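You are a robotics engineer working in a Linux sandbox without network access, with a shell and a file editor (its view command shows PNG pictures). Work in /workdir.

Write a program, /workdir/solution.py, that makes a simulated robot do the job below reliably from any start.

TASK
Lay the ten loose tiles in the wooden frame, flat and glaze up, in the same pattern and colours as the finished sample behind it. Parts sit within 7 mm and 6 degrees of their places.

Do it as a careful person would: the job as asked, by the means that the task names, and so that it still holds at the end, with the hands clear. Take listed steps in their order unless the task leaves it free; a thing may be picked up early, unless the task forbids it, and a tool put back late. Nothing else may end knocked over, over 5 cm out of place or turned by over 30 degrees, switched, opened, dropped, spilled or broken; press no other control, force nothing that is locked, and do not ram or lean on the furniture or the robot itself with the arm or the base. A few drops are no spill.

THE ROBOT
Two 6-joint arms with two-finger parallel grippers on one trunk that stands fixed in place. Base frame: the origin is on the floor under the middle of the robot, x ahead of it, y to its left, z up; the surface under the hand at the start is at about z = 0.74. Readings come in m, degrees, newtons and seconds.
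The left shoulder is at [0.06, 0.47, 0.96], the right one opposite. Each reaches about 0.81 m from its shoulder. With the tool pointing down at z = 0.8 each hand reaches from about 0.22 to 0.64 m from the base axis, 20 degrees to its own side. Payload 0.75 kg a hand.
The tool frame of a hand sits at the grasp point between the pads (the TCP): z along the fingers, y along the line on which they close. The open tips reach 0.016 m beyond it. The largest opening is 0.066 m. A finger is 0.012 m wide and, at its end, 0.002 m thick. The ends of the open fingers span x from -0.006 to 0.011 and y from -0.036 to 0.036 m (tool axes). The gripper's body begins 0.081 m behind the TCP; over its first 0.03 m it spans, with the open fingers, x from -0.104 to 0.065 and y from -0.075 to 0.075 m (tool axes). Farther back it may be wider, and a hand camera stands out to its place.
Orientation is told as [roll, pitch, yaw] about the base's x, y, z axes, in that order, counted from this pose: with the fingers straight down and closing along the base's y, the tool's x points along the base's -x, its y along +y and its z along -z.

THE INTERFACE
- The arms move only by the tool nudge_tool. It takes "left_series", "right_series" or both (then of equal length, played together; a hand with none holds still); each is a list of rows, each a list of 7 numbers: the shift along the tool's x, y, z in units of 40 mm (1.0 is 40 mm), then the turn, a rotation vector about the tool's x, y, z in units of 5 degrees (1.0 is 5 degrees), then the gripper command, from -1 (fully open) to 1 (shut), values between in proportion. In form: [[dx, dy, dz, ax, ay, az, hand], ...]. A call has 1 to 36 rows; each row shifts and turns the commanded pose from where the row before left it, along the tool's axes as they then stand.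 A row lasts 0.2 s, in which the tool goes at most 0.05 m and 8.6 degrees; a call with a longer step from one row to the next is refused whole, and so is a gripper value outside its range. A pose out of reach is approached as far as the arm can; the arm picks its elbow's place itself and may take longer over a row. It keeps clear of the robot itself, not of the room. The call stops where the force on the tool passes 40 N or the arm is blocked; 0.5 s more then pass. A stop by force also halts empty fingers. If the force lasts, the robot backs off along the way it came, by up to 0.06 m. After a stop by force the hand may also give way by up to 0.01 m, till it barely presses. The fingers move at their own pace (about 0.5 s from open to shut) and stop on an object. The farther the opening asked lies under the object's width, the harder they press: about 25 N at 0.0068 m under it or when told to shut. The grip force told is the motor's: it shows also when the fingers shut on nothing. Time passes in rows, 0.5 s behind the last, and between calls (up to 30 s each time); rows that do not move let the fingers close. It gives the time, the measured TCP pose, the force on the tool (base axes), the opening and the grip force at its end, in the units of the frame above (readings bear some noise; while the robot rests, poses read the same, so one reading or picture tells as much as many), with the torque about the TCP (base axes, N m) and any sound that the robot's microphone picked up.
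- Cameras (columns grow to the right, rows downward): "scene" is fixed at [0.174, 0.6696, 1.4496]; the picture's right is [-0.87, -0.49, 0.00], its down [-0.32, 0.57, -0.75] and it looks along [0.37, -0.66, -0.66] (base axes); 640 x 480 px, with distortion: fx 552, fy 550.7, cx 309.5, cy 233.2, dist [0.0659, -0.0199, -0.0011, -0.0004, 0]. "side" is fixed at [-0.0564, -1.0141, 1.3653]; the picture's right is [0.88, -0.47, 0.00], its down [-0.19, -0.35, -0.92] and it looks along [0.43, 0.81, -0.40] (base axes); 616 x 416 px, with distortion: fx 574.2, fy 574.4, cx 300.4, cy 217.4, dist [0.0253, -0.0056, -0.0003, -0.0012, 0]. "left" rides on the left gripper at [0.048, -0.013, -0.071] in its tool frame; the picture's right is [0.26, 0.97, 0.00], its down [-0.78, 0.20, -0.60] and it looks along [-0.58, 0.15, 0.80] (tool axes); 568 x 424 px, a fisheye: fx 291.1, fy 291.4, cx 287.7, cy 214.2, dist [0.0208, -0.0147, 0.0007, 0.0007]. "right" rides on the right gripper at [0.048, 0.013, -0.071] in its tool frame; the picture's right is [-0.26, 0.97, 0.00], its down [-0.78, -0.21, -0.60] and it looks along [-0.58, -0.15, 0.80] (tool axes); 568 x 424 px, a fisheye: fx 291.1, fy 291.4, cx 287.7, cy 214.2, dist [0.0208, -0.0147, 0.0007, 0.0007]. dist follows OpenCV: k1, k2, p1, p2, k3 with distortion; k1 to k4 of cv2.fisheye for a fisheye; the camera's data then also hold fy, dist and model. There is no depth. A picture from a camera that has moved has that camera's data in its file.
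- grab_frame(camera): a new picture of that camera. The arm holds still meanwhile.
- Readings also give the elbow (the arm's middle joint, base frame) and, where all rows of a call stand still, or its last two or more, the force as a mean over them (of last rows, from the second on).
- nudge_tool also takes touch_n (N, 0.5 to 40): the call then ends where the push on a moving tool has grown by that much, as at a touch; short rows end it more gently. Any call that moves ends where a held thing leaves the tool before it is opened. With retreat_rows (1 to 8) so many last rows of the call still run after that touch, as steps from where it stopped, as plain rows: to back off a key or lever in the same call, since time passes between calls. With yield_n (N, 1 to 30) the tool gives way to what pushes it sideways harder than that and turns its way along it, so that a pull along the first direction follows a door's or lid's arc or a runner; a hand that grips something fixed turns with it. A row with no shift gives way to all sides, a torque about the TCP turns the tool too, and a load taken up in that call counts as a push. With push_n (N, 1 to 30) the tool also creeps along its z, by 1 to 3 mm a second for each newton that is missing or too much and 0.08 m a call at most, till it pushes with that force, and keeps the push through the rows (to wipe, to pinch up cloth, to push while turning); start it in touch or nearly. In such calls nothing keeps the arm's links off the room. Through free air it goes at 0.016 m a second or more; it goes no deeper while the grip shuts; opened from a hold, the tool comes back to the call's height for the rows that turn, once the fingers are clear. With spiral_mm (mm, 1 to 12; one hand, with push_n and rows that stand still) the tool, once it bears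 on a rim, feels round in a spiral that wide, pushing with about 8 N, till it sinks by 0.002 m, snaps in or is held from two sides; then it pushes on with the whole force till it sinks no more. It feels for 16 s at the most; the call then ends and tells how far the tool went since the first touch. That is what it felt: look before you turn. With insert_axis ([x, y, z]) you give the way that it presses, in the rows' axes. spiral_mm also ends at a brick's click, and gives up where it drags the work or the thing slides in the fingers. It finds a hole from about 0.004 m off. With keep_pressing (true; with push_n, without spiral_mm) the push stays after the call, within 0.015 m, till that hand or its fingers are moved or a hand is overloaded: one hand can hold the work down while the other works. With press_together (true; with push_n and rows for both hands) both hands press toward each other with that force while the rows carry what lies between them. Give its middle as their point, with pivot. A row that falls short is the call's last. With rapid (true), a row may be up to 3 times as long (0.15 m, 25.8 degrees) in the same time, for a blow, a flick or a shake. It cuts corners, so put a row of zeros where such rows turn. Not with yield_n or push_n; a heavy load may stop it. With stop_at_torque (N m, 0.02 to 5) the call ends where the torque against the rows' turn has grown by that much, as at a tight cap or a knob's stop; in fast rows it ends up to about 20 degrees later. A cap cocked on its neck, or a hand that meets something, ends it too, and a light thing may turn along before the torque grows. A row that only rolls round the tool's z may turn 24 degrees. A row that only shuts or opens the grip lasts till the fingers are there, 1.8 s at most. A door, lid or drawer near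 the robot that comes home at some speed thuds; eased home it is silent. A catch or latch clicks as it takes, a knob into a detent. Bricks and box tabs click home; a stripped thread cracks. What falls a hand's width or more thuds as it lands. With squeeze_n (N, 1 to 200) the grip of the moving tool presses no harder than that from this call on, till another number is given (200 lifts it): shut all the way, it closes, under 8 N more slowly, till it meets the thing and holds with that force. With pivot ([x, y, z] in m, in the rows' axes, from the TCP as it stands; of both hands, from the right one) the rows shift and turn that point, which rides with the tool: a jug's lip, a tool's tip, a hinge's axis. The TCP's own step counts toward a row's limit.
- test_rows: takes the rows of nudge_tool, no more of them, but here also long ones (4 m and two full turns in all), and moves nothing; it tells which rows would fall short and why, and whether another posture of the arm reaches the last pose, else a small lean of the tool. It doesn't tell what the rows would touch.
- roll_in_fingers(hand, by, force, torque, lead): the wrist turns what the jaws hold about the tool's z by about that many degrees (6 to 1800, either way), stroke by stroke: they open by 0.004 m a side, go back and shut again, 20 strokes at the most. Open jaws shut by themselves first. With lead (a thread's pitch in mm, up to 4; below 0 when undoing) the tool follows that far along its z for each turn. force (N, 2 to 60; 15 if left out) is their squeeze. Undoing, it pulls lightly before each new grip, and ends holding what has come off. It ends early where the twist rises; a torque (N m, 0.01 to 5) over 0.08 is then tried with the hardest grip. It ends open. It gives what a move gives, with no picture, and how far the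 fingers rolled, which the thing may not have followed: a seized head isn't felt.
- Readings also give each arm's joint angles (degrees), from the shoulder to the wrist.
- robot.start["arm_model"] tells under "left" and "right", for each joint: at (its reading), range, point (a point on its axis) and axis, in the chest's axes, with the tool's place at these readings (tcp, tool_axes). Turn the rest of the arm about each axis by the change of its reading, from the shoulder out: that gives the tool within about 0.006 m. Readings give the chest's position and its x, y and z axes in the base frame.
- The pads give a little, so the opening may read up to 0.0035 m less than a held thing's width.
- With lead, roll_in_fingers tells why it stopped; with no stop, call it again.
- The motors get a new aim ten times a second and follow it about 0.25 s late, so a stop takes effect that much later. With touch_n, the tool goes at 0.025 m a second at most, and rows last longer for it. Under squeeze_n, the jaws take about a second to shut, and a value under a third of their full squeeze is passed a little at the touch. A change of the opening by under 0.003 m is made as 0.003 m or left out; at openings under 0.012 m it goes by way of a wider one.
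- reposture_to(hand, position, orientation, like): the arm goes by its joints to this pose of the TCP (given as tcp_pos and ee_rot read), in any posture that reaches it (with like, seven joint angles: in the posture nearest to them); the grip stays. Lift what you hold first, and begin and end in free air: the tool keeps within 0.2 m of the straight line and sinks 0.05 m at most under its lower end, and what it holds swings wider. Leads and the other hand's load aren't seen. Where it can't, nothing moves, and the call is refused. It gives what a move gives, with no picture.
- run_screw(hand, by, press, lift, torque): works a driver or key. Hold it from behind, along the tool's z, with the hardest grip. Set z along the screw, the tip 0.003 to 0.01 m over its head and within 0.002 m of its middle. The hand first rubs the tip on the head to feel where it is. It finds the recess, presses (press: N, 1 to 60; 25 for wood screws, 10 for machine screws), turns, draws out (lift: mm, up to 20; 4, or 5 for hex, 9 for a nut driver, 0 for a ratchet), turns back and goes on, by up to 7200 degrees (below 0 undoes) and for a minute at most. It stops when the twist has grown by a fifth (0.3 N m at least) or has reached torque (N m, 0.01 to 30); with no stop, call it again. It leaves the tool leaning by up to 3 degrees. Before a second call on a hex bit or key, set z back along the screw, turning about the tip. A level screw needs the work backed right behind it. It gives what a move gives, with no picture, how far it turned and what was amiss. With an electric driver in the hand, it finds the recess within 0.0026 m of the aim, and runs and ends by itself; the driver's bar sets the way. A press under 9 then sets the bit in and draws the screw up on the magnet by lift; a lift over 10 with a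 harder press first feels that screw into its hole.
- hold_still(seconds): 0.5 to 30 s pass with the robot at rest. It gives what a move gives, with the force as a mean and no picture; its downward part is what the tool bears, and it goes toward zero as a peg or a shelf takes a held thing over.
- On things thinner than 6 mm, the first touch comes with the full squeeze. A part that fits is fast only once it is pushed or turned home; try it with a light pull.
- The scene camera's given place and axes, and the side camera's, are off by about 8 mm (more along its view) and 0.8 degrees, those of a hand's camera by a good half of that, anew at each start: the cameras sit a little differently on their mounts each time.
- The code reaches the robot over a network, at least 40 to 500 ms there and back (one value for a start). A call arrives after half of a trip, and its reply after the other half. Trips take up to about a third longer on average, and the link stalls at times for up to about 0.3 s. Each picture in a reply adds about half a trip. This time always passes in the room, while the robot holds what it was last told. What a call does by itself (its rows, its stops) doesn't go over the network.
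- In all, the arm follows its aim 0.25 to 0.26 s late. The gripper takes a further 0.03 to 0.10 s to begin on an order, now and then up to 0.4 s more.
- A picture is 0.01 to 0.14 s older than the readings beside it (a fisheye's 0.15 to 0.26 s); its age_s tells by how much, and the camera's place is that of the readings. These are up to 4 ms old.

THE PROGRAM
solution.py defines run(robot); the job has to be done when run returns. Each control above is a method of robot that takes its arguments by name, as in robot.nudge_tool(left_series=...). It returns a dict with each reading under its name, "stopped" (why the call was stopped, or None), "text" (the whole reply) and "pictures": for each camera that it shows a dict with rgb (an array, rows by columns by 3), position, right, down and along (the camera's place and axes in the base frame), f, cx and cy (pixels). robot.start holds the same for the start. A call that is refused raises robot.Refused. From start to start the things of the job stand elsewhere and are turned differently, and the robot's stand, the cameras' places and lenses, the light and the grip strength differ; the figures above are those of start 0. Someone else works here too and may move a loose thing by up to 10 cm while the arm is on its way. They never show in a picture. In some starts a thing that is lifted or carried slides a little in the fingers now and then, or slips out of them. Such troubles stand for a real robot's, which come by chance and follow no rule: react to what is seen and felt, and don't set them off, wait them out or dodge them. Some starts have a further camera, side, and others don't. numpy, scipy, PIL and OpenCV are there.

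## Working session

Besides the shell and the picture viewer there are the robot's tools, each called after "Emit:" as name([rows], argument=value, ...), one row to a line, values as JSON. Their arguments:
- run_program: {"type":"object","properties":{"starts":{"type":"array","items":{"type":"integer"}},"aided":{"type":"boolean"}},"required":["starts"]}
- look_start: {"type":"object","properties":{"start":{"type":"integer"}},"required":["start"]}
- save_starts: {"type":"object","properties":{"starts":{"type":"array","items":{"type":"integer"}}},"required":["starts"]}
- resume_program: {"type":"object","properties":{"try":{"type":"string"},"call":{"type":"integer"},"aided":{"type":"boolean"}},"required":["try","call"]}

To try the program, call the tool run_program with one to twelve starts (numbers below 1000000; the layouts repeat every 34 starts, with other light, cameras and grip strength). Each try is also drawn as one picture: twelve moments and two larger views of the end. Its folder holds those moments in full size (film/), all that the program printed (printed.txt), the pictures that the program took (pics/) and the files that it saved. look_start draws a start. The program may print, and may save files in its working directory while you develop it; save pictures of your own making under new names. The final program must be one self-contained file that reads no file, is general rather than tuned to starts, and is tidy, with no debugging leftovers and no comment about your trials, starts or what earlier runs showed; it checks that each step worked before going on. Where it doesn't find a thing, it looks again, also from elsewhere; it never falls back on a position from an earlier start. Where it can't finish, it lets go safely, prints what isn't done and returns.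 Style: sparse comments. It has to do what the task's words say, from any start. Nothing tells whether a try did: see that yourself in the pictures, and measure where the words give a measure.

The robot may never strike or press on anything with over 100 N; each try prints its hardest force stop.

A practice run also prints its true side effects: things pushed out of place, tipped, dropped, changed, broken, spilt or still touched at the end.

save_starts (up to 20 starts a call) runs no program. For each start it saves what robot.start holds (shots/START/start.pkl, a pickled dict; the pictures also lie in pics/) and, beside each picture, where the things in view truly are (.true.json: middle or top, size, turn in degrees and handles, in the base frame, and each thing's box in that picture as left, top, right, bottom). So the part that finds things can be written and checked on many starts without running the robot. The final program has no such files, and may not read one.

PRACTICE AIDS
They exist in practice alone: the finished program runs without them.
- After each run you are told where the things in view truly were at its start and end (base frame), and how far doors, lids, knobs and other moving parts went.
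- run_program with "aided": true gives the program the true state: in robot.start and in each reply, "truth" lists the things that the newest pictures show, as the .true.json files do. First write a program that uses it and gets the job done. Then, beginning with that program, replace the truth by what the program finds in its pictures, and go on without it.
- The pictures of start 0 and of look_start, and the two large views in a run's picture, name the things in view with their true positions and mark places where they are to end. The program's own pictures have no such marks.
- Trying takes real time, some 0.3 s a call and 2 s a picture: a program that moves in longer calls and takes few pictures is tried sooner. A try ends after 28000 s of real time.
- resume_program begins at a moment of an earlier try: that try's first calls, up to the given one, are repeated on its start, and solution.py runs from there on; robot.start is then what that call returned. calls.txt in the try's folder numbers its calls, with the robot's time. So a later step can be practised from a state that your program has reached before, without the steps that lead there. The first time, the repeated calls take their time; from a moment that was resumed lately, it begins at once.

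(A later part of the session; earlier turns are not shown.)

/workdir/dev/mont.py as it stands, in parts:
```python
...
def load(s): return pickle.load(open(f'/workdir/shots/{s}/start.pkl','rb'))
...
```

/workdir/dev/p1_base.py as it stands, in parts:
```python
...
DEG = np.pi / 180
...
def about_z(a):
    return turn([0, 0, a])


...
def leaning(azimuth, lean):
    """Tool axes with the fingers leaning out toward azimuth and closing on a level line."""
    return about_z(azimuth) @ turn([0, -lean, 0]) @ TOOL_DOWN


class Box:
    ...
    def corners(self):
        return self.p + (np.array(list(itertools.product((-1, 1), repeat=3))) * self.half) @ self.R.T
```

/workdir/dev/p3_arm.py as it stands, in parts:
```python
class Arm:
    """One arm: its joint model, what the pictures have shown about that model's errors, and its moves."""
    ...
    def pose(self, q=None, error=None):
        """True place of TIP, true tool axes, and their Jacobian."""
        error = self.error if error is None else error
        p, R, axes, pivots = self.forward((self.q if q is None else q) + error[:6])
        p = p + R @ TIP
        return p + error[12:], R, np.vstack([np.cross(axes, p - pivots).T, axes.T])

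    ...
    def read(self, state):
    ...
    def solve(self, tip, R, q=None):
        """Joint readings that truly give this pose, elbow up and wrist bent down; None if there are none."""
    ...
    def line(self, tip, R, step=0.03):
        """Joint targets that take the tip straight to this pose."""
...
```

```bash
cd /workdir; cat dev/p3_arm.py dev/e1.py dev/dbg.py
```

```text
class Arm:
    """One arm: its joint model, what the pictures have shown about that model's errors, and its moves."""

    # Joint reading minus command while a joint moves up or down its range (friction).
    LAG = np.array([[-0.08, -0.3, -0.25, -0.1, -0.1, -0.1], [0.1, 1.2, 0.25, 0.1, 0.2, 0.1]]) * DEG
    # Joint offsets, camera mount shift and turn, shift of the arm's base.
    DOUBT = np.r_[np.array([1.5, 1, 1, 4, 2, 4]) * DEG, [0.005] * 3, [0.5 * DEG] * 3, 0.008, 0.008, 0.004]

    def __init__(self, robot, name):
        self.robot, self.name, self.state = robot, name, robot.start
        model = robot.start["arm_model"][name]
        self.joints = [i for i, (low, high) in enumerate(model["range"]) if high > low]
        axes, chest = np.array(robot.start["chest axes"]).T, np.array(robot.start["chest position"])
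        self.zero = np.array(model["at"])[self.joints] * DEG
        self.limits = np.array(model["range"])[self.joints] * DEG
        self.pivots = np.array(model["point"])[self.joints] @ axes.T + chest
        self.axes = np.array(model["axis"])[self.joints] @ axes.T
        self.axes /= np.linalg.norm(self.axes, axis=1)[:, None]
        self.home = (axes @ model["tcp"] + chest, Rotation.from_matrix(axes @ np.array(model["tool_axes"]).T).as_matrix())
        self.shoulder = self.pivots[1]
        self.side = np.sign(self.shoulder[1])
        self.hand = np.linalg.norm(self.home[0] - self.pivots[4])
        self.error, self.doubt = np.zeros(15), np.diag(self.DOUBT ** 2)
        self.lag = self.LAG.copy()
        self.q = self.zero
        self.read(robot.start)
        self.command, self.grip, self.way = self.q.copy(), OPEN, np.zeros(6, int)
        view = View(robot.start["pictures"][name])
        p, R = self.forward(self.q)[:2]
        self.mount = (R.T @ (view.p - p), R.T @ view.R)

    def forward(self, q):
        R, t, axes, pivots = np.eye(3), np.zeros(3), [], []
        for axis, pivot, angle in zip(self.axes, self.pivots, q - self.zero):
            axes.append(R @ axis)
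            pivots.append(R @ pivot + t)
            Q = turn(axis * angle)
            t, R = t + R @ (pivot - Q @ pivot), R @ Q
        return R @ self.home[0] + t, R @ self.home[1], np.array(axes), np.array(pivots)

    def pose(self, q=None, error=None):
        """True place of TIP, true tool axes, and their Jacobian."""
        error = self.error if error is None else error
        p, R, axes, pivots = self.forward((self.q if q is None else q) + error[:6])
        p = p + R @ TIP
        return p + error[12:], R, np.vstack([np.cross(axes, p - pivots).T, axes.T])

    def camera(self, error=None):
        error = self.error if error is None else error
        p, R, _ = self.pose(error=error)
        return p + R @ (self.mount[0] + error[6:9] - TIP), R @ turn(error[9:12]) @ self.mount[1]

    def camera_slope(self):
        p, R = self.camera()
        moved = [self.camera(self.error + 1e-5 * d) for d in np.eye(15)]
        return np.array([np.r_[a - p, turn_of(B @ R.T)] for a, B in moved]).T * 1e5

    def learn(self, slope, miss, noise):
        gain = self.doubt @ slope.T @ np.linalg.inv(slope @ self.doubt @ slope.T + noise)
        self.error = self.error + gain @ miss
        self.doubt = self.doubt - gain @ slope @ self.doubt
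        self.doubt = (self.doubt + self.doubt.T) / 2

    def read(self, state):
        self.state = state
        self.gap = state[self.name + "_finger_gap"]
        told = np.array(state[self.name + "_joint angles"])[self.joints] * DEG
        p, R, axes, pivots = self.forward(told)
        turned = Rotation.from_euler("xyz", state[self.name + "_ee_rot"], degrees=True).as_matrix() @ TOOL_DOWN
        miss = np.r_[state[self.name + "_tcp_pos"] - p, turn_of(turned @ R.T)]
        scale = np.array([6.0] * 3 + [1.0] * 3)
        J = np.vstack([np.cross(axes, p - pivots).T, axes.T]) * scale[:, None]
        self.q = told + np.linalg.solve(J.T @ J + np.eye(6), J.T @ (miss * scale))

    def stretch(self, tip, R):
        """Distance from shoulder to wrist that this pose needs."""
        return np.linalg.norm(tip - self.error[12:] - R @ (TIP + UP * self.hand) - self.shoulder)

    def solve(self, tip, R, q=None):
        """Joint readings that truly give this pose, elbow up and wrist bent down; None if there are none."""
        if q is None:
            wrist = tip - R @ (TIP + UP * self.hand) - self.shoulder
            q = np.array([-self.side * np.arctan2(wrist[1], wrist[0]) - self.error[0], 35 * DEG, 80 * DEG, 0, 45 * DEG, 0])
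            q[5] -= turn_of(self.pose(q)[1].T @ R)[2] * self.side
        q = q.copy()
        for _ in range(60):
            p, Q, J = self.pose(q)
            miss = np.r_[tip - p, turn_of(R @ Q.T)]
            if np.abs(miss).max() < 2e-5:
                bent = q + self.error[:6]
                if bent[4] < 0:
                    q = bent * [1, 1, 1, 1, -1, 1] + [0, 0, 0, np.pi, 0, np.pi] - self.error[:6]
                q = wrap(q)
                return q if (np.abs(q - self.limits.mean(1)) < np.ptp(self.limits, axis=1) / 2 - 4 * DEG).all() else None
            step = np.linalg.solve(J.T @ J + 1e-6 * np.eye(6), J.T @ miss)
            q += step * min(1, 0.4 / np.abs(step).max())
            q[2] = max(q[2], 8 * DEG)
        return None

    def place_tip(self, tip, q):
        """Set the first three joints for the tip's place, with the wrist joints as they are."""
        q = q.copy()
        for _ in range(12):
            p, _, J = self.pose(q)
            if np.abs(tip - p).max() < 2e-5:
                break
            step = np.linalg.solve(J[:3, :3].T @ J[:3, :3] + 1e-5 * np.eye(3), J[:3, :3].T @ (tip - p))
            q[:3] += step * min(1, 0.3 / np.abs(step).max())
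            q[2] = max(q[2], 12 * DEG)
        return q

    def send(self, commands, **options):
        """Play joint commands as rows of tool steps, splitting any that are too long."""
        squeeze = float(np.clip(1 - 2 * self.grip / OPEN, -1, 1))
        rows = []
        for command in commands:
            (p, R), (p1, R1) = self.forward(self.command)[:2], self.forward(command)[:2]
            spin = turn_of(R.T @ R1)
            n = int(max(np.linalg.norm(p1 - p) / 0.045, np.linalg.norm(spin) / (8 * DEG))) + 1
            for _ in range(n):
                rows.append([*map(float, np.r_[R.T @ (p1 - p) / 0.04, spin / (5 * DEG)] / n), squeeze])
                R = R @ turn(spin / n)
            self.command = command
        while rows:
            self.read(self.robot.nudge_tool(**{self.name + "_series": rows[:36]}, **options))
            rows = rows[36:]
            if self.state["stopped"]:
                self.command = self.q.copy()
                return False
        return True

    def follow(self, path, rest=1, **options):
        """Run through joint targets, leading each joint by its friction."""
        commands, before, start = [], self.q, self.q
        held = self.command - self.q
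        for q in path:
            moves = np.abs(q - before) > 0.03 * DEG
            self.way = np.where(moves, q < before, self.way)
            held = np.where(moves, -self.lag[self.way, range(6)], held)
            commands.append(q + held)
            before = np.where(moves, q, before)
        return self.send(commands + commands[-1:] * rest, **options)

    def line(self, tip, R, step=0.03):
        """Joint targets that take the tip straight to this pose."""
        goal = self.solve(tip, R)
        if goal is None:
            raise Unreachable
        p = self.pose()[0]
        n = int(max(np.linalg.norm(tip - p) / step, np.abs(goal - self.q).max() / (7 * DEG))) + 1
        return [self.place_tip(p + (tip - p) * s, self.q + (goal - self.q) * s) for s in np.arange(1, n + 1) / n]

    def go(self, tip, R, step=0.03, **options):
        return self.follow(self.line(tip, R, step), **options)

    def fingers(self, opening, **options):
        self.grip = opening
        return self.send([self.command], **options)


class Unreachable(Exception):
    pass
import sys; sys.path.insert(0,'/workdir/dev')
from dbg import Rec, overlay
import json
def run(robot):
    robot=Rec(robot); L=robot.log
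    arms={h:Arm(robot,h) for h in('left','right')}
    T=json.load(open('/workdir/shots/0/pics/000_scene.true.json'))['things']
    cols=['green','blue','white','white','green','white','green','yellow','blue','yellow']
    tiles=[Box(x['centre'],about_z(x['yaw']*DEG),np.array(x['size'])/2,c) for x,c in zip(T,cols)]
    boxes=tiles+frame_boxes([0.545,0.01],0)
    def truth(t):
        c=[x for x in robot.truth if x['name'] in('oblong tile','square tile')]
        x=min(c,key=lambda x:np.linalg.norm(np.array(x['centre'])-t.p)); return x['centre'],x['yaw'],x['tilt']
    def look(arm,held=None,loose=None,wide=False):
        view=View(robot.grab_frame(camera=arm.name)['pictures'][arm.name])
        view.p,view.R=p0,R0=arm.camera(); S=arm.camera_slope()
        noise=np.diag([0.0007]*3+[0.15*DEG]*3)**2
        C=S@arm.doubt@S.T+noise; root=np.linalg.cholesky(C)
        if held is not None:
            p,R,_=arm.pose(); held.p,held.R=p+R@held.rel[0],R@held.rel[1]
        known=[b for b in boxes if b is not held and b is not loose]
        e=align(view,boxes,known,{view:root},((60,200),(14,20),(4,1)) if wide else((14,20),(4,1),(3,1)),held)
        miss=np.r_[view.p-p0,turn_of(view.R@R0.T)]
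        post=e.spread[view]; info=np.linalg.inv(post)-np.linalg.inv(C)+1e-3*np.eye(6); N=np.linalg.inv(info)
        arm.learn(S,N@np.linalg.solve(post,miss),N+noise)
        L('look',arm.name,e.count,e.fit.mean(),miss*([1e3]*3+[1/DEG]*3))
        for t in(held,loose):
            if t is None: continue
            e2=align(view,boxes,[t],{t:full_root(0.004,4*DEG) if t is held else flat_root(0.012,10*DEG)},((30,60),(8,10),(3,1)))
            if e2: L('  tile',e2.count,e2.fit.mean(),t.p*1e3,t.yaw/DEG,t.R[:,2]/DEG,'truth',truth(t))
            if t is held:
                p,R,_=arm.pose(); a,B=arm.camera(); Q=B@view.R.T
                t.p,t.R=a+Q@(t.p-view.p),Q@t.R; t.rel=(R.T@(t.p-p),R.T@t.R)
        e=align(view,boxes,boxes,{view:root*1e-3},((3,1),))
        overlay(view,e,'o%03d.jpg'%robot.n)
        return view
    def tips(arm,view):
        view.p,view.R=arm.mount[0]+arm.error[6:9],turn(arm.error[9:12])@arm.mount[1]
        out=[]
        for sg in(-1,1):
            g=view.pixels(TIP+[0,sg*arm.gap/2,0]); x0,y0=int(g[0])-45,int(g[1])-45
            im=cv2.resize(view.rgb[y0:y0+90,x0:x0+90].max(2),None,fx=4,fy=4,interpolation=cv2.INTER_CUBIC)
            m=cv2.morphologyEx((im<np.percentile(im,8)+32).astype(np.uint8),cv2.MORPH_OPEN,np.ones((5,5),np.uint8))
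            n,lab,stt,_=cv2.connectedComponentsWithStats(m); yy,xx=np.nonzero(lab==1+stt[1:,4].argmax()); i=np.argmax(-sg*0.6*xx-yy)
            out.append([(xx[i]+.5)/4-.5+x0,(yy[i]+.5)/4-.5+y0])
        d=view.rays(out); X=np.linalg.lstsq(np.c_[-d[0],d[1]],[0,arm.gap,0],rcond=None)[0]
        miss=TIP-(view.p+(X[0]*d[0]+X[1]*d[1])/2); L('tips',miss*1e3)
        S=np.zeros((3,15)); S[:,6:9]=np.eye(3); v=TIP-view.p; S[:,9:12]=np.cross(np.eye(3),v).T
        arm.learn(S,miss,np.eye(3)*0.0004**2)
    def go(arm,tip,R,tag='',step=0.03,**k):
        tip=np.array(tip,float); arm.go(tip,R,step,**k); p,Q,_=arm.pose()
        L('go',tag,tip*1e3,'err',(p-tip)*1e3,turn_of(Q@R.T)/DEG,'q-u',(arm.q-arm.command)/DEG,'F',arm.state[arm.name+'_ft_force'],arm.gap)
    for a in arms.values():
        p=np.array([0.25,0.40*a.side,0.98]); q=a.solve(p+TOOL_DOWN@TIP,TOOL_DOWN)
        a.read(robot.reposture_to(hand=a.name,position=p.tolist(),orientation=[0,0,0])); a.command=q
        L('sync',(a.q-q)/DEG,q/DEG)
    a=arms['right']
    go(a,[0.48,-0.25,0.90],leaning(0,10*DEG)); v=look(a,wide=True); tips(a,v)
    go(a,[0.48,-0.08,0.88],leaning(45*DEG,30*DEG)); v=look(a,wide=True); tips(a,v)
    go(a,[0.48,-0.2,0.84],leaning(90*DEG,35*DEG)); v=look(a,wide=True); tips(a,v)
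    L(a.error*([1/DEG]*6+[1e3]*3+[1/DEG]*3+[1e3]*3))
    for t,az,depth,lean,dst,daz in((tiles[5],94,0.006,40,[0.51,-0.04],0),(tiles[9],5,0.005,40,[0.485,0.035],0)):
        R=leaning(az*DEG,lean*DEG); a.grip=OPEN
        go(a,t.p+UP*0.03,R,'hover'); look(a,loose=t)
        go(a,t.p+UP*(0.005-depth),R,'down',0.008); look(a,loose=t)
        a.fingers(0); p,Q,_=a.pose(); L('shut',a.gap,p*1e3,a.state['right_finger_force']); t.rel=(Q.T@(t.p-p),Q.T@t.R); look(a,held=t)
        go(a,t.p+UP*0.04,R,'lift',0.015); look(a,held=t); L('rel',t.rel[0]*1e3)
        R=leaning(daz*DEG,lean*DEG)
        go(a,[*dst,0.80],R,'carry'); look(a,held=t); L('rel',t.rel[0]*1e3)
        for z in(0.782,0.776,0.772,0.768,0.764):
            go(a,[*dst,z],R,'lower',0.008)
        look(a,held=t); L('rel',t.rel[0]*1e3)
        a.fingers(0.056); go(a,[*dst,0.80],R,'up',0.012)
        t.p[2]=0.769; t.R=about_z(t.yaw); look(a,loose=t)
    t=tiles[9]; a.fingers(0); R=leaning(45*DEG,40*DEG)
    for press,d in((0.004,[0.02,0,0]),(0.008,[0.02,0,0]),(0.008,[0,0.02,0])):
        c=t.p.copy()
        go(a,c+UP*0.025,R,'over'); go(a,c+UP*(0.005-press),R,'press',0.006)
        for s in(0.5,1): go(a,c+UP*(0.005-press)+np.array(d)*s,R,'drag',0.004)
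        go(a,a.pose()[0]+UP*0.03,R,'up',0.012); t.p=c+np.array(d)*0.7; look(a,loose=t)
    t=tiles[5]; R=leaning(30*DEG,40*DEG); c=t.p-[0.064,0,0]
    go(a,c+UP*0.03,R,'over'); go(a,c-UP*0.001,R,'down',0.006)
    for s in(0.015,0.03,0.045,0.06): go(a,c-UP*0.001+[s,0,0],R,'push',0.005)
    go(a,a.pose()[0]+[-0.005,0,0.03],R,'up',0.012); t.p[0]+=0.047; look(a,loose=t)
    robot.grab_frame(camera='scene')
import numpy as np, cv2, pickle
class Rec:
    """logs calls, keeps pictures"""
    def __init__(s,robot): s._r=robot; s.start=robot.start; s.Refused=robot.Refused; s.truth=robot.start.get('truth'); s.f=open('log.txt','w'); s.n=0; s.clock=0
    def __getattr__(s,k):
        fn=getattr(s._r,k)
        def call(**a):
            r=fn(**a); s.n+=1
            if r.get('truth'): s.truth=r['truth']
            if r.get('clock'): s.clock=r['clock']
            if r.get('stopped'): s.log('STOP',r['stopped'])
            return r
        return call
    def log(s,*a):
        print('[%d %.0fs]'%(s.n,s.clock),*[np.round(x,2).tolist() if isinstance(x,np.ndarray) else (round(float(x),3) if isinstance(x,(float,np.floating)) else x) for x in a],file=s.f,flush=True)
def overlay(view,e,name,k=1):
    im=cv2.resize(view.rgb.astype(np.uint8),None,fx=k,fy=k,interpolation=cv2.INTER_CUBIC)
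    if e is not None and e.count:
        for p,f in zip(e.px,e.fit):
            cv2.circle(im,tuple(int(round(v*8)) for v in((p+.5)*k-.5)),10,(0,255,0) if f>0.3 else(255,0,0),-1,cv2.LINE_AA,3)
    if name: cv2.imwrite(name,im[:,:,::-1],[cv2.IMWRITE_JPEG_QUALITY,88])
    return im
```

```bash
cd /workdir; ls runs/006_start0 runs/006_start0/film runs/006_start0/pics | head -120; cat runs/006_start0/log.txt; cat runs/006_start0/calls.txt | cut -c1-200 | head -40
```

```text
runs/006_start0:
calls.txt
film
film.png
log.txt
o004.jpg
o006.jpg
o008.jpg
o010.jpg
o012.jpg
o014.jpg
o016.jpg
o018.jpg
o024.jpg
o027.jpg
o029.jpg
o031.jpg
o033.jpg
o035.jpg
o037.jpg
o043.jpg
o046.jpg
o053.jpg
o059.jpg
o065.jpg
o073.jpg
pics
printed.txt
solution.py

runs/006_start0/film:
00_0s.png
01_13s.png
02_18s.png
03_33s.png
04_39s.png
05_50s.png
06_57s.png
07_68s.png
08_73s.png
09_86s.png
10_91s.png
11_95s.png

runs/006_start0/pics:
000_left.json
000_left.png
000_right.json
000_right.png
000_scene.json
000_scene.png
000_side.json
000_side.png
005_right.json
005_right.png
007_right.json
007_right.png
010_right.json
010_right.png
012_right.json
012_right.png
014_right.json
014_right.png
017_right.json
017_right.png
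019_right.json
019_right.png
022_right.json
022_right.png
029_right.json
029_right.png
032_right.json
032_right.png
035_right.json
035_right.png
037_right.json
037_right.png
039_right.json
039_right.png
042_right.json
042_right.png
044_right.json
044_right.png
051_right.json
051_right.png
055_right.json
055_right.png
063_right.json
063_right.png
071_right.json
071_right.png
078_right.json
078_right.png
088_right.json
088_right.png
089_scene.json
089_scene.png
[1 2s] sync [0.05, 0.6, -0.03, -0.03, 0.34, -0.22] [20.25, -28.04, 132.14, 0.01, 75.93, 20.2]
[2 4s] sync [0.07, 0.7, -0.07, 0.19, 0.27, 0.13] [20.21, -28.04, 132.15, 0.02, 75.93, 20.16]
[3 7s] go  [480.0, -250.0, 900.0] err [-4.7, -2.01, -9.14] [-0.58, 1.5, -0.17] q-u [-0.11, 0.44, 0.8, 0.35, 0.51, -0.08] F [-4.5, -3.1, -0.3] 0.066
[4 7s] look right 354 0.711 [-3.38, -3.55, -4.68, -4.83, -2.3, 8.75]
[4 7s] tips [3.09, -3.3, 1.85]
[5 9s] go  [480.0, -80.0, 880.0] err [-4.51, -2.47, -10.41] [-0.76, 1.09, -0.09] q-u [0.02, 0.27, 0.99, -0.01, 0.21, 0.27] F [-5.7, -5.0, 0.5] 0.066
[6 9s] look right 480 0.656 [-1.96, 0.62, 0.17, 0.15, 0.36, 0.2]
[6 9s] tips [-0.12, -0.26, -1.17]
[7 13s] go  [480.0, -200.0, 840.0] err [-2.27, -1.28, -6.73] [-0.53, 0.67, -0.06] q-u [0.16, 0.3, -0.01, -0.38, -0.29, 0.31] F [1.4, 0.4, 2.8] 0.066
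[8 13s] look right 533 0.719 [-0.79, -0.19, 0.61, 0.15, 0.01, 0.06]
[8 13s] tips [-0.01, 0.06, 0.8]
[8 13s] [2.11, 0.17, -0.31, -5.15, 0.16, -4.74, 3.47, -2.76, 2.08, -0.07, -0.04, -0.08, 2.97, 0.23, 0.2]
[9 15s] go hover [465.0, -225.0, 787.0] err [-2.91, -1.11, -5.84] [-0.5, 0.55, 0.15] q-u [0.19, 0.26, -0.06, -0.42, -0.0, 0.16] F [1.8, 0.3, 2.0] 0.066
[10 15s] look right 357 0.682 [-0.78, 0.57, -0.46, 0.13, -0.22, 0.17]
[10 15s]   tile 83 0.664 [465.3, -225.07, 757.0] -85.939 [0.0, 0.0, 57.3] truth ([0.465, -0.225, 0.757], -86.0, 0)
[11 17s] go down [465.3, -225.07, 756.0] err [-3.05, -0.83, -3.09] [-0.09, 0.35, 0.57] q-u [0.06, 0.03, 0.4, -0.28, 0.47, -0.32] F [-4.4, -1.7, 10.5] 0.066
[12 17s] look right 283 0.721 [-1.54, 0.69, -0.24, 0.1, -0.05, 0.23]
[12 17s]   tile 127 0.537 [465.39, -225.14, 757.0] -85.383 [0.0, 0.0, 57.3] truth ([0.465, -0.225, 0.757], -86.0, 0)
[13 18s] shut 0.049 [463.48, -225.45, 752.73] 25.2
[14 18s] look right 276 0.708 [-0.7, 0.27, 0.11, 0.01, -0.14, 0.03]
[14 18s]   tile 122 0.646 [462.96, -224.17, 756.4] -85.902 [-0.41, -0.37, 57.29] truth ([0.463, -0.225, 0.757], -86.0, 0)
[15 20s] go lift [463.44, -224.38, 796.29] err [-3.58, -2.54, -7.7] [-0.57, 0.85, -0.09] q-u [-0.15, 1.88, 0.15, -0.16, -0.37, -0.02] F [5.7, 1.7, -5.6] 0.049
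[16 20s] look right 241 0.653 [0.09, -0.07, -0.02, 0.05, 0.03, -0.1]
[16 20s]   tile 120 0.377 [460.3, -225.83, 792.14] -86.093 [0.46, 0.07, 57.29] truth ([0.46, -0.226, 0.793], -86.0, 1)
[16 20s] rel [-3.09, -0.23, -1.98]
[17 27s] go carry [510.0, -40.0, 800.0] err [-3.47, -4.79, -13.39] [-1.08, 1.12, -0.17] q-u [-0.15, 0.65, 0.69, 0.49, 0.28, -0.27] F [-4.8, -6.8, 2.2] 0.049
[18 27s] look right 259 0.339 [0.17, -0.26, -0.39, 0.16, 0.29, 0.08]
[18 27s]   tile 88 0.411 [507.42, -45.04, 789.4] -179.81 [1.12, 1.08, 57.27] truth ([0.507, -0.045, 0.79], -180.0, 2)
[18 27s] rel [-3.02, -0.25, -2.25]
[19 28s] go lower [510.0, -40.0, 782.0] err [-2.52, -3.75, -8.64] [-0.83, 0.92, -0.15] q-u [-0.16, 0.32, 0.42, 0.69, 0.45, -0.59] F [-5.8, -6.2, 4.9] 0.049
[20 29s] go lower [510.0, -40.0, 776.0] err [-1.18, -2.15, -3.21] [-0.45, 0.52, 0.06] q-u [-0.17, -0.17, 0.43, 0.57, 0.3, -0.68] F [-5.6, -6.7, 9.0] 0.049
[21 30s] go lower [510.0, -40.0, 772.0] err [-0.07, -0.88, 0.52] [-0.19, 0.14, 0.04] q-u [-0.14, -0.42, 0.31, 0.34, 0.34, -0.5] F [-6.8, -8.1, 11.8] 0.049
[22 31s] go lower [510.0, -40.0, 768.0] err [1.12, 0.08, 4.38] [-0.1, -0.23, 0.28] q-u [-0.14, -0.73, 0.29, 0.1, 0.3, -0.62] F [-6.1, -7.2, 14.2] 0.049
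[23 33s] go lower [510.0, -40.0, 764.0] err [1.87, 0.68, 8.1] [-0.15, -0.46, 0.47] q-u [-0.12, -1.04, 0.23, 0.07, 0.46, -0.96] F [-8.2, -8.2, 17.5] 0.049
[24 33s] look right 295 0.256 [-0.11, -0.3, 0.21, 0.2, 0.06, -0.06]
[24 33s]   tile 86 0.592 [512.43, -39.88, 776.14] -179.192 [-0.41, -0.22, 57.29] truth ([0.512, -0.04, 0.776], -179.0, 0)
[24 33s] rel [-3.13, -0.3, -2.52]
[26 35s] go up [510.0, -40.0, 800.0] err [-4.33, -3.88, -15.63] [-1.05, 1.29, -0.05] q-u [0.1, 2.4, 0.1, 0.42, -0.16, -0.1] F [4.7, 5.1, -4.5] 0.056
[27 35s] look right 325 0.255 [0.36, 0.23, -0.17, 0.01, 0.08, 0.0]
[27 35s]   tile 90 0.532 [511.29, -45.29, 769.0] -178.688 [0.0, 0.0, 57.3] truth ([0.512, -0.04, 0.776], -179.0, 0)
[28 39s] go hover [495.0, -317.0, 787.0] err [-2.28, 0.13, -4.68] [-0.16, 0.38, -0.07] q-u [0.3, 1.77, -0.09, -0.6, 0.46, 0.87] F [5.1, 2.8, -5.2] 0.066
[29 39s] look right 179 0.475 [-0.73, -0.87, -0.23, -0.06, 0.17, -0.13]
[29 39s]   tile 81 0.441 [495.01, -317.72, 757.0] 94.811 [0.0, 0.0, 57.3] truth ([0.495, -0.317, 0.757], 95.0, 0)
[30 40s] go down [495.01, -317.72, 757.0] err [-4.31, 0.28, -3.89] [-0.02, 0.83, -0.07] q-u [0.31, -0.07, 0.54, 0.77, -0.38, -0.39] F [-4.9, -1.5, 7.7] 0.066
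[31 40s] look right 98 0.504 [-0.5, -0.44, -0.45, -0.06, 0.01, -0.07]
[31 40s]   tile 80 0.298 [495.92, -317.48, 757.0] 95.282 [0.0, 0.0, 57.3] truth ([0.495, -0.317, 0.757], 95.0, 0)
[32 42s] shut 0.049 [490.3, -315.2, 753.06] 25.0
[33 42s] look right 104 0.482 [-0.45, -0.14, -0.08, -0.03, 0.06, -0.04]
[33 42s]   tile 79 0.408 [501.39, -315.0, 754.83] 94.785 [-4.02, -0.46, 57.15] truth ([0.495, -0.315, 0.757], 95.0, 0)
[34 44s] go lift [501.67, -314.81, 795.0] err [-4.94, -0.78, -6.42] [-0.27, 1.01, 0.13] q-u [0.19, 1.68, 0.68, 0.31, 0.01, -0.26] F [-0.3, 0.7, -3.4] 0.049
[35 44s] look right 153 0.384 [0.18, -0.42, -0.11, -0.16, 0.07, -0.02]
[35 44s]   tile 75 0.35 [510.68, -314.76, 789.91] 93.28 [-5.59, 0.26, 57.02] truth ([0.502, -0.316, 0.792], 95.0, 0)
[35 44s] rel [-11.8, 0.13, 7.52]
[36 48s] go carry [485.0, 35.0, 800.0] err [-5.67, -3.03, -14.68] [-0.97, 1.1, 0.29] q-u [0.08, 0.26, 1.55, 0.23, -0.62, 0.24] F [-8.0, -10.4, 1.5] 0.049
[37 48s] look right 571 0.15 [0.01, 0.12, -0.47, -0.01, 0.05, -0.01]
[37 48s]   tile 84 0.459 [486.85, 32.72, 783.5] 87.41 [-11.23, 2.38, 56.13] truth ([0.485, 0.032, 0.789], 90.0, 1)
[37 48s] rel [-5.09, 0.65, 5.73]
[38 49s] go lower [485.0, 35.0, 782.0] err [-4.13, -1.77, -9.34] [-0.62, 0.9, -0.18] q-u [0.24, 0.37, 0.35, 0.65, 0.48, -0.13] F [-6.5, -9.0, 5.3] 0.049
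[39 50s] go lower [485.0, 35.0, 776.0] err [-1.89, 0.17, -2.18] [0.03, 0.37, -0.08] q-u [0.18, 1.29, 0.34, 0.44, 0.22, -0.05] F [1.4, 3.0, -1.3] 0.049
[40 52s] go lower [485.0, 35.0, 772.0] err [-0.95, 0.69, 0.23] [-0.06, -0.0, 0.25] q-u [0.2, -0.39, 0.4, 0.09, 0.11, -0.22] F [-1.6, 0.1, 7.6] 0.049
[41 52s] go lower [485.0, 35.0, 768.0] err [-0.22, 1.37, 4.27] [-0.02, -0.36, 0.46] q-u [0.23, -0.78, 0.54, -0.2, 0.08, -0.3] F [-5.8, -5.7, 12.7] 0.049
[42 54s] go lower [485.0, 35.0, 764.0] err [0.79, 2.25, 8.08] [0.11, -0.72, 0.47] q-u [0.26, -0.98, 0.36, -0.63, 0.21, -0.3] F [-7.0, -10.0, 15.2] 0.049
[43 54s] look right 513 0.127 [-0.67, -0.76, 0.34, 0.02, 0.08, -0.04]
[43 54s]   tile 64 0.561 [490.43, 36.66, 772.11] 89.115 [-10.35, 0.88, 56.35] truth ([0.49, 0.037, 0.776], 90.0, 0)
[43 54s] rel [-3.98, 0.16, 3.65]
[45 57s] go up [485.0, 35.0, 800.0] err [-2.87, -3.89, -16.74] [-1.2, 0.65, 0.07] q-u [0.16, 2.39, 0.4, -0.34, -0.47, 0.46] F [7.3, 9.7, -3.6] 0.056
[46 57s] look right 547 0.141 [-0.09, 0.16, -0.08, 0.06, 0.1, 0.03]
[46 57s]   tile 76 0.531 [494.14, 36.84, 769.0] 89.511 [0.0, 0.0, 57.3] truth ([0.492, 0.034, 0.775], 92.0, 12)
[48 61s] go over [494.14, 36.84, 794.0] err [-3.74, -2.39, -12.45] [-0.93, 0.86, -0.01] q-u [0.23, 2.14, -0.08, -0.13, 0.36, 0.27] F [5.8, 7.1, -2.8] 0.0
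[49 62s] go press [494.14, 36.84, 770.0] err [8.93, -1.72, 8.29] [0.75, -0.84, -0.57] q-u [-0.56, -0.69, -0.19, -0.22, -0.07, 0.05] F [-1.0, -3.3, 11.5] 0.0
[50 64s] go drag [504.14, 36.84, 770.0] err [7.61, -1.28, 6.5] [0.86, -0.59, -0.5] q-u [-0.51, -0.55, -0.13, 0.2, -0.52, -0.18] F [-2.8, -3.6, 9.8] 0.0
[51 65s] go drag [514.14, 36.84, 770.0] err [7.26, -2.45, 4.31] [0.62, -0.43, -0.67] q-u [-0.51, -0.4, -0.1, -0.1, -0.39, 0.22] F [-3.1, -3.3, 9.6] 0.0
[52 66s] go up [521.4, 34.39, 804.31] err [-3.58, -6.16, -18.85] [-1.41, 1.15, -0.17] q-u [0.01, 2.37, 1.0, -0.39, -0.19, 0.37] F [0.9, 1.5, -4.1] 0.0
[53 66s] look right 388 0.114 [-0.11, 0.19, -0.63, 0.22, 0.16, -0.09]
[53 66s]   tile 98 0.142 [504.23, 29.67, 769.0] 94.844 [0.0, 0.0, 57.3] truth ([0.497, 0.027, 0.774], 96.0, 10)
[54 68s] go over [504.23, 29.67, 794.0] err [-3.73, -3.62, -14.49] [-0.8, 0.82, 0.31] q-u [-0.14, 2.12, 0.47, 0.76, -0.33, -0.93] F [7.3, 8.3, -2.7] 0.0
[55 69s] go press [504.23, 29.67, 766.0] err [9.15, -0.6, 10.04] [1.09, -1.15, -0.34] q-u [-0.73, -0.83, -0.07, 0.12, -0.55, -0.42] F [-0.1, -2.9, 12.7] 0.0
[56 70s] go drag [514.23, 29.67, 766.0] err [6.88, -2.22, 4.4] [0.85, -0.57, -0.62] q-u [-0.49, -0.53, 0.26, -0.04, -0.9, 0.19] F [-3.0, -4.5, 9.0] 0.0
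[57 72s] go drag [524.23, 29.67, 766.0] err [2.38, -0.61, 0.78] [0.52, -0.13, -0.54] q-u [-0.08, -0.31, 0.33, -0.29, -0.63, 0.73] F [-6.5, -7.2, 9.5] 0.0
[58 73s] go up [526.61, 29.07, 796.78] err [-3.89, -2.12, -13.58] [-0.62, 0.94, 0.1] q-u [0.14, 2.14, 0.69, 0.43, -0.4, -0.26] F [6.7, 7.6, -4.1] 0.0
[59 73s] look right 374 0.112 [-0.06, -0.11, -0.43, 0.22, 0.1, -0.05]
[59 73s]   tile 92 0.054 [518.88, 28.36, 769.0] 91.73 [0.0, 0.0, 57.3] truth ([0.491, 0.027, 0.775], 91.0, 13)
[60 74s] go over [518.88, 28.36, 794.0] err [-4.38, -4.36, -17.21] [-1.19, 1.41, 0.16] q-u [-0.16, 2.45, 0.02, 0.97, 0.5, -0.94] F [7.9, 8.3, -3.7] 0.0
[61 76s] go press [518.88, 28.36, 766.0] err [2.6, -2.99, 1.33] [-0.14, 0.11, -0.18] q-u [-0.45, -0.47, 0.23, 0.46, 0.55, -0.6] F [-5.0, -6.9, 10.4] 0.0
[62 78s] go drag [518.88, 38.36, 766.0] err [7.12, -8.06, -1.34] [-0.22, -0.13, -0.63] q-u [-0.96, -0.36, 0.63, -0.02, -0.35, -0.34] F [-5.9, -8.7, 9.5] 0.0
[63 80s] go drag [518.88, 48.36, 766.0] err [9.59, -10.22, -1.12] [-0.18, -0.01, -0.99] q-u [-1.24, -0.38, 0.59, 0.1, -0.25, -0.31] F [-5.0, -8.0, 8.6] 0.0
[64 81s] go up [528.47, 38.14, 794.88] err [-4.48, -4.3, -17.79] [-1.34, 1.22, 0.18] q-u [0.1, 2.44, 0.1, 0.15, 0.12, -0.27] F [5.6, 6.7, -4.6] 0.0
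[65 81s] look right 339 0.123 [-0.76, 0.18, -1.89, 0.31, 0.43, -0.02]
[65 81s]   tile 87 0.032 [516.53, 48.83, 769.0] 90.011 [0.0, 0.0, 57.3] truth ([0.488, 0.028, 0.775], 87.0, 15)
[66 84s] go over [447.29, -45.29, 799.0] err [-3.18, -3.4, -9.85] [-0.8, 0.91, 0.11] q-u [-0.14, 1.94, 0.11, 0.92, 0.03, -0.9] F [4.0, 5.5, -4.2] 0.0
[67 86s] go down [447.29, -45.29, 768.0] err [-3.33, -3.77, -8.71] [-0.61, 0.82, -0.03] q-u [-0.14, 0.3, 0.73, 0.33, -0.04, -0.16] F [-2.2, -2.6, 3.4] 0.0
[68 88s] go push [462.29, -45.29, 768.0] err [-4.72, -3.28, -9.95] [-0.99, 0.99, -0.02] q-u [0.25, 0.44, 0.52, 1.26, 0.18, -1.08] F [-3.5, -4.2, 2.9] 0.0
[69 90s] go push [477.29, -45.29, 768.0] err [-4.49, -5.15, -10.94] [-0.99, 1.08, 0.03] q-u [0.04, 0.36, 0.86, 0.9, 0.16, -0.87] F [-3.8, -3.1, 2.3] 0.0
[70 91s] go push [492.29, -45.29, 768.0] err [-5.31, -3.09, -10.79] [-1.14, 1.04, 0.01] q-u [0.32, 0.48, 0.5, 1.02, 0.36, -0.92] F [-5.1, -4.6, 2.0] 0.0
[71 93s] go push [507.29, -45.29, 768.0] err [-6.87, -3.25, -12.32] [-1.17, 1.12, 0.18] q-u [0.38, 0.46, 0.84, 0.44, 0.6, -0.38] F [-8.5, -8.9, 4.1] 0.0
[72 94s] go up [495.42, -48.54, 785.68] err [-3.55, -4.66, -12.96] [-1.26, 0.96, -0.06] q-u [-0.08, 2.23, 0.02, 0.29, 0.2, -0.37] F [6.2, 6.3, -4.5] 0.0
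[73 94s] look right 454 0.123 [0.1, -0.33, -0.33, -0.05, -0.01, 0.01]
[73 94s]   tile 7 0.0 [558.29, -45.29, 769.0] -178.688 [0.0, 0.0, 57.3] truth ([0.518, -0.083, 0.757], -173.0, 0)
1 2.2 s reposture_to
2 4.2 s reposture_to
3 7.0 s nudge_tool
4 7.1 s grab_frame
5 9.3 s nudge_tool
6 9.5 s grab_frame
7 13.3 s nudge_tool
8 13.4 s grab_frame
9 15.1 s nudge_tool
10 15.2 s grab_frame
11 17.0 s nudge_tool
12 17.1 s grab_frame
13 18.3 s nudge_tool
14 18.5 s grab_frame
15 20.1 s nudge_tool
16 20.2 s grab_frame
17 27.0 s nudge_tool
18 27.1 s grab_frame
19 28.3 s nudge_tool
20 29.3 s nudge_tool
21 30.4 s nudge_tool
22 31.4 s nudge_tool
23 32.7 s nudge_tool
24 32.8 s grab_frame
25 34.0 s nudge_tool
26 35.4 s nudge_tool
27 35.6 s grab_frame
28 38.6 s nudge_tool
29 38.7 s grab_frame
30 40.5 s nudge_tool
31 40.6 s grab_frame
32 42.5 s nudge_tool
33 42.8 s grab_frame
34 44.5 s nudge_tool
35 44.7 s grab_frame
36 48.1 s nudge_tool
37 48.2 s grab_frame
38 49.4 s nudge_tool
39 50.5 s nudge_tool
40 51.5 s nudge_tool
```

View /workdir/start0/pics/000_scene.png

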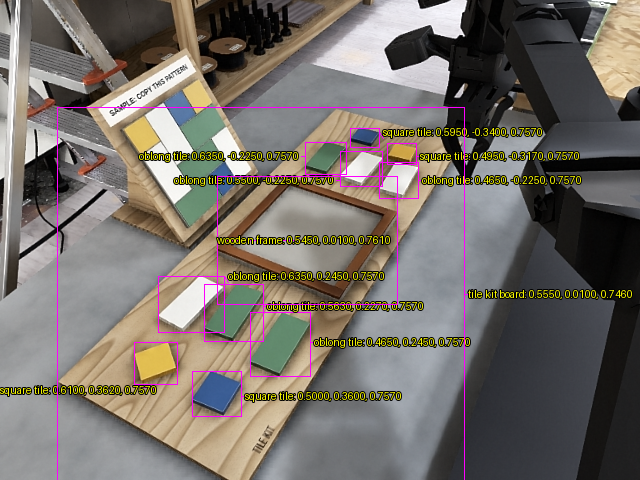

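View /workdir/runs/006_start0/film.png

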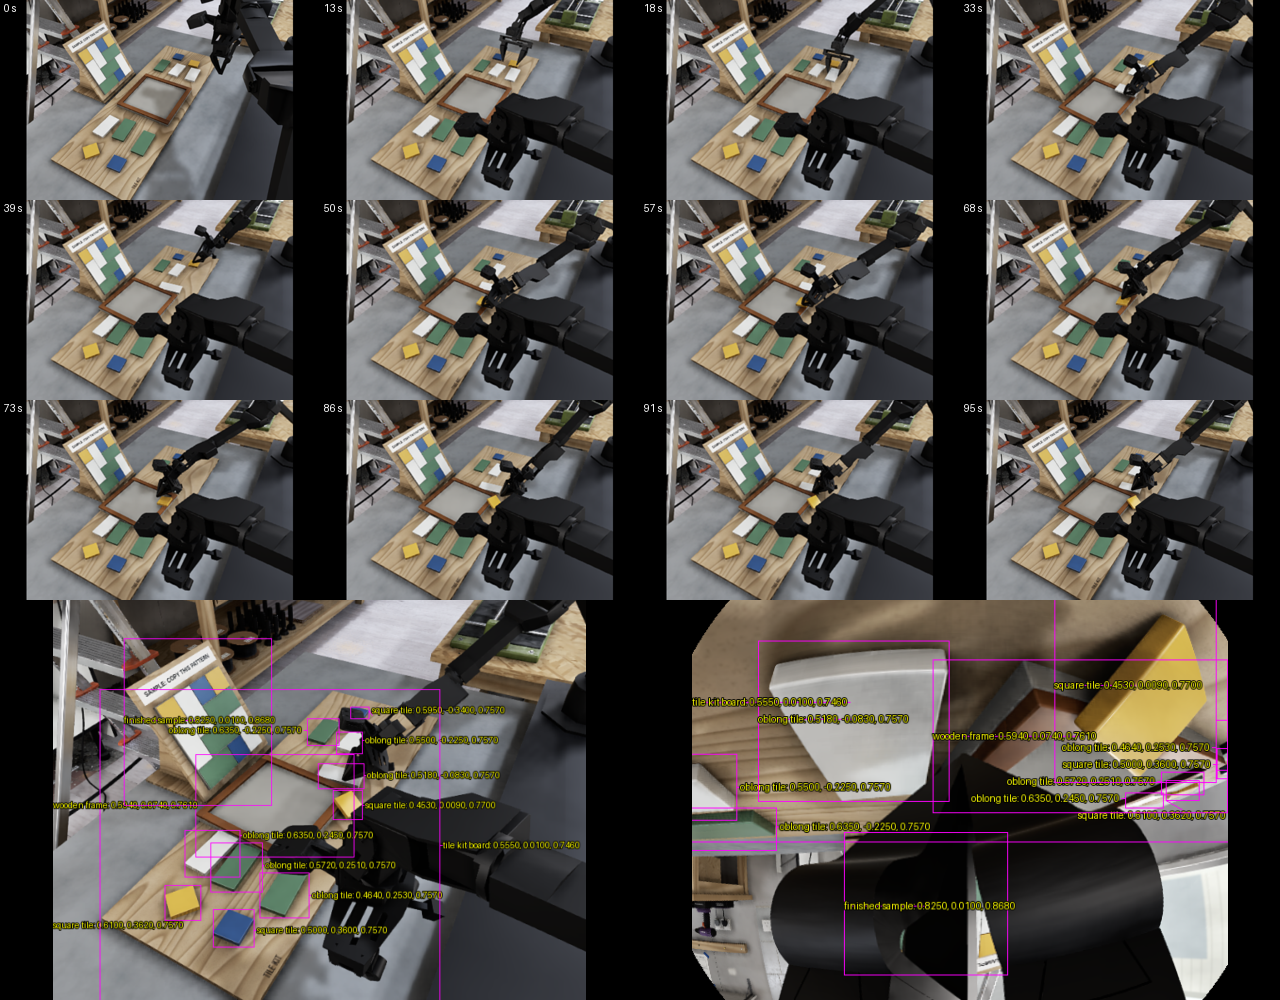

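```bash
cd /workdir; cat runs/006_start0/printed.txt | head -30; python3 -c "
import json
t=json.load(open('shots/0/pics/000_scene.true.json'))
for k,v in t.items():
    if k!='things': print(k,v)
for x in t['things']: print(x)
"; python3 -c "
import pickle
s=pickle.load(open('/workdir/shots/0/start.pkl','rb'))
print(s.keys()); print(s['arm_model']); print(s['text'] if 'text' in s else '')
"
```

```text
time_s 0.0
{'name': 'oblong tile', 'centre': [0.465, 0.245, 0.757], 'size': [0.102, 0.05, 0.01], 'yaw': -87.0, 'tilt': 0, 'foot_top_z': [0.752, 0.762], 'box': [250, 312, 310, 376]}
{'name': 'square tile', 'centre': [0.5, 0.36, 0.757], 'size': [0.05, 0.05, 0.01], 'yaw': -85.0, 'tilt': 0, 'foot_top_z': [0.752, 0.762], 'box': [192, 371, 241, 416]}
{'name': 'oblong tile', 'centre': [0.55, -0.225, 0.757], 'size': [0.102, 0.05, 0.01], 'yaw': -92.0, 'tilt': 0, 'foot_top_z': [0.752, 0.762], 'box': [340, 151, 382, 186]}
{'name': 'oblong tile', 'centre': [0.635, 0.245, 0.757], 'size': [0.102, 0.05, 0.01], 'yaw': -93.0, 'tilt': 0, 'foot_top_z': [0.752, 0.762], 'box': [158, 276, 224, 332]}
{'name': 'oblong tile', 'centre': [0.635, -0.225, 0.757], 'size': [0.102, 0.05, 0.01], 'yaw': -88.0, 'tilt': 0, 'foot_top_z': [0.752, 0.762], 'box': [305, 142, 346, 174]}
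{'name': 'oblong tile', 'centre': [0.465, -0.225, 0.757], 'size': [0.102, 0.05, 0.01], 'yaw': -86.0, 'tilt': 0, 'foot_top_z': [0.752, 0.762], 'box': [379, 162, 418, 198]}
{'name': 'oblong tile', 'centre': [0.563, 0.227, 0.757], 'size': [0.102, 0.05, 0.01], 'yaw': -85.0, 'tilt': 0, 'foot_top_z': [0.752, 0.762], 'box': [204, 284, 263, 341]}
{'name': 'square tile', 'centre': [0.61, 0.362, 0.757], 'size': [0.05, 0.05, 0.01], 'yaw': 53.0, 'tilt': 0, 'foot_top_z': [0.752, 0.762], 'box': [134, 342, 177, 384]}
{'name': 'square tile', 'centre': [0.595, -0.34, 0.757], 'size': [0.05, 0.05, 0.01], 'yaw': -87.0, 'tilt': 0, 'foot_top_z': [0.752, 0.762], 'box': [350, 128, 379, 147]}
{'name': 'square tile', 'centre': [0.495, -0.317, 0.757], 'size': [0.05, 0.05, 0.01], 'yaw': 95.0, 'tilt': 0, 'foot_top_z': [0.752, 0.762], 'box': [387, 143, 416, 164]}
{'name': 'wooden frame', 'centre': [0.545, 0.01, 0.761], 'size': [0.244, 0.244, 0.019], 'yaw': -90.0, 'tilt': 0, 'foot_top_z': [0.752, 0.771], 'box': [217, 176, 397, 304]}
{'name': 'tile kit board', 'centre': [0.555, 0.01, 0.746], 'size': [0.88, 0.32, 0.012], 'yaw': -90.0, 'tilt': 0, 'foot_top_z': [0.74, 0.752], 'box': [57, 107, 464, 483]}
dict_keys(['stopped', 'text', 'clock', 'left_tcp_pos', 'left_ee_rot', 'left_ft_force', 'left_torque', 'left_finger_gap', 'left_finger_force', 'left_joint angles', 'left_elbow', 'right_tcp_pos', 'right_ee_rot', 'right_ft_force', 'right_torque', 'right_finger_gap', 'right_finger_force', 'right_joint angles', 'right_elbow', 'chest position', 'chest axes', 'pictures', 'arm_model'])
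{'left': {'at': [60.94, 19.16, 0.0, 63.19, 0.13, 98.56, 60.69], 'range': [[-175.0, 175.0], [-104.0, 70.0], [0.0, 0.0], [2.0, 178.0], [-175.0, 175.0], [-105.0, 126.0], [-175.0, 175.0]], 'point': [[0.06, 0.47, -0.048], [0.06, 0.47, 0.0], [0.06, 0.47, 0.0], [0.1352, 0.3348, 0.2638], [0.2315, 0.1615, 0.2904], [0.2796, 0.0749, 0.3037], [0.2786, 0.0762, 0.199]], 'axis': [[0.0, 0.0, -1.0], [0.8741, 0.4858, 0.0], [0.0, 0.0, 0.0], [0.8741, 0.4858, 0.0], [-0.4815, 0.8663, -0.133], [0.8742, 0.4855, -0.0023], [0.0098, -0.0129, 0.9999]], 'slides': [False, False, False, False, False, False, False], 'tcp': [0.2777, 0.0774, 0.104], 'tool_axes': [[-1.0, 0.0037, 0.009], [0.0039, 0.9999, 0.0128], [-0.009, 0.0129, -0.9999]]}, 'right': {'at': [51.34, 13.2, 0.0, 74.3, 0.29, 93.24, 51.02], 'range': [[-175.0, 175.0], [-104.0, 70.0], [0.0, 0.0], [2.0, 178.0], [-175.0, 175.0], [-105.0, 126.0], [-175.0, 175.0]], 'point': [[0.06, -0.47, -0.0481], [0.06, -0.47, 0.0], [0.06, -0.47, 0.0], [0.139, -0.3712, 0.2785], [0.2638, -0.2152, 0.2872], [0.3262, -0.1372, 0.2915], [0.325, -0.1379, 0.1868]], 'axis': [[0.0, 0.0, 1.0], [-0.7809, 0.6247, 0.0], [0.0, 0.0, 0.0], [-0.7809, 0.6247, 0.0], [0.6241, 0.7801, 0.0435], [-0.781, 0.6245, 0.0051], [-0.0121, -0.007, -0.9999]], 'slides': [False, False, False, False, False, False, False], 'tcp': [0.3239, -0.1386, 0.0918], 'tool_axes': [[-0.9999, -0.0051, 0.0114], [-0.0052, 1.0, -0.007], [-0.0113, -0.007, -0.9999]]}}
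clock: 0.0
left_tcp_pos: [0.2776, 0.0775, 1.0641]
left_ee_rot: [0.7, 0.5, -0.2]
left_ft_force: [-0.7, 0.4, -0.5]
left_torque: [-0.02, -0.05, 0.0]
left_finger_gap: 0.066
left_finger_force: 0.1
left_joint angles: [60.9, 19.2, 0.0, 63.2, 0.1, 98.6, 60.7]
left_elbow: [0.135, 0.335, 1.224]
right_tcp_pos: [0.3238, -0.1384, 1.0516]
right_ee_rot: [-0.4, 0.7, 0.3]
right_ft_force: [0.7, 0.0, 0.1]
right_torque: [-0.01, 0.01, 0.0]
right_finger_gap: 0.066
right_finger_force: 0.0
right_joint angles: [51.3, 13.2, 0.0, 74.3, 0.3, 93.2, 51.0]
right_elbow: [0.1391, -0.3709, 1.2381]
chest position: [0.0001, 0.0001, 0.9601]
chest axes: [[1.0, 0.0, 0.0], [0.0, 1.0, 0.0], [0.0, 0.0, 1.0]]
```

```bash
cd /workdir/dev; cat > chk1.py <<'E'
import pickle
exec(open('p1_base.py').read()); exec(open('p2_vision.py').read()); exec(open('p3_arm.py').read())
class Rb: start=pickle.load(open('/workdir/shots/0/start.pkl','rb'))
a=Arm(Rb,'right')
a.error=np.array([2.11, 0.17, -0.31, -5.15, 0.16, -4.74, 3.47, -2.76, 2.08, -0.07, -0.04, -0.08, 2.97, 0.23, 0.2])/([1/DEG]*6+[1e3]*3+[1/DEG]*3+[1e3]*3)
R0=leaning(94*DEG,40*DEG)
a.q=a.solve(np.array([0.4599,-0.2269,0.7886]),R0)
rel=(np.array([-3.09,-0.23,-1.98])/1e3,R0.T@about_z(-86*DEG))
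print(a.q/DEG)
for i,q in enumerate(a.line(np.array([0.51,-0.04,0.80]),leaning(0,40*DEG))):
    q=q+np.array([0,0.65,0.6,0,0,0])*DEG
    p,R,_=a.pose(q); t=Box(p+R@rel[0],R@rel[1],[.051,.025,.005],'white'); c=t.corners(); k=c[:,2].argmin()
    if i%2==0: print(i,np.round(q/DEG),np.round(p*1e3),np.round(c[k]*1e3),round(np.arccos(t.R[2,2])/DEG))
E
python3 chk1.py
```

```text
[  13.33908341   33.25255305  103.46075472   60.54329947   49.72365475
 -113.54283519]
0 [  15.   34.  102.   57.   50. -107.] [ 456. -222.  781.] [ 478. -169.  776.] 4
2 [ 18.  35.  98.  50.  49. -93.] [ 459. -210.  782.] [ 485. -159.  771.] 10
4 [ 21.  36.  94.  43.  49. -79.] [ 463. -197.  782.] [ 491. -149.  766.] 15
6 [ 24.  37.  91.  36.  49. -65.] [ 467. -184.  783.] [ 499. -141.  763.] 19
8 [ 27.  38.  88.  29.  49. -52.] [ 470. -172.  784.] [ 506. -133.  760.] 23
10 [ 30.  39.  85.  22.  48. -38.] [ 474. -159.  784.] [ 514. -126.  758.] 26
12 [ 33.  40.  82.  15.  48. -24.] [ 478. -146.  785.] [ 522. -120.  758.] 27
14 [ 36.  41.  79.   8.  48. -10.] [ 481. -134.  785.] [491. -83. 759.] 28
16 [39. 42. 77.  1. 48.  4.] [ 485. -121.  786.] [502. -73. 759.] 27
18 [41. 43. 75. -6. 47. 17.] [ 489. -108.  786.] [513. -63. 761.] 25
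20 [ 44.  44.  74. -13.  47.  31.] [492. -96. 787.] [524. -54. 764.] 22
22 [ 46.  46.  72. -20.  47.  45.] [496. -83. 788.] [535. -45. 768.] 18
24 [ 48.  47.  71. -27.  47.  59.] [500. -70. 788.] [544. -36. 774.] 13
26 [ 50.  49.  70. -34.  46.  72.] [503. -57. 789.] [552. -28. 780.] 8
28 [ 52.  50.  69. -41.  46.  86.] [507. -44. 790.] [559. -19. 787.] 1
```

```bash
cd /workdir/runs/006_start0; python3 -c "
import cv2,numpy as np
a=[cv2.imread('pics/%s_right.png'%n) for n in('012','019','032','039')]
cv2.imwrite('/workdir/view/a.png',np.vstack([np.hstack(a[:2]),np.hstack(a[2:])]))
"
```

```text
(no output)
```

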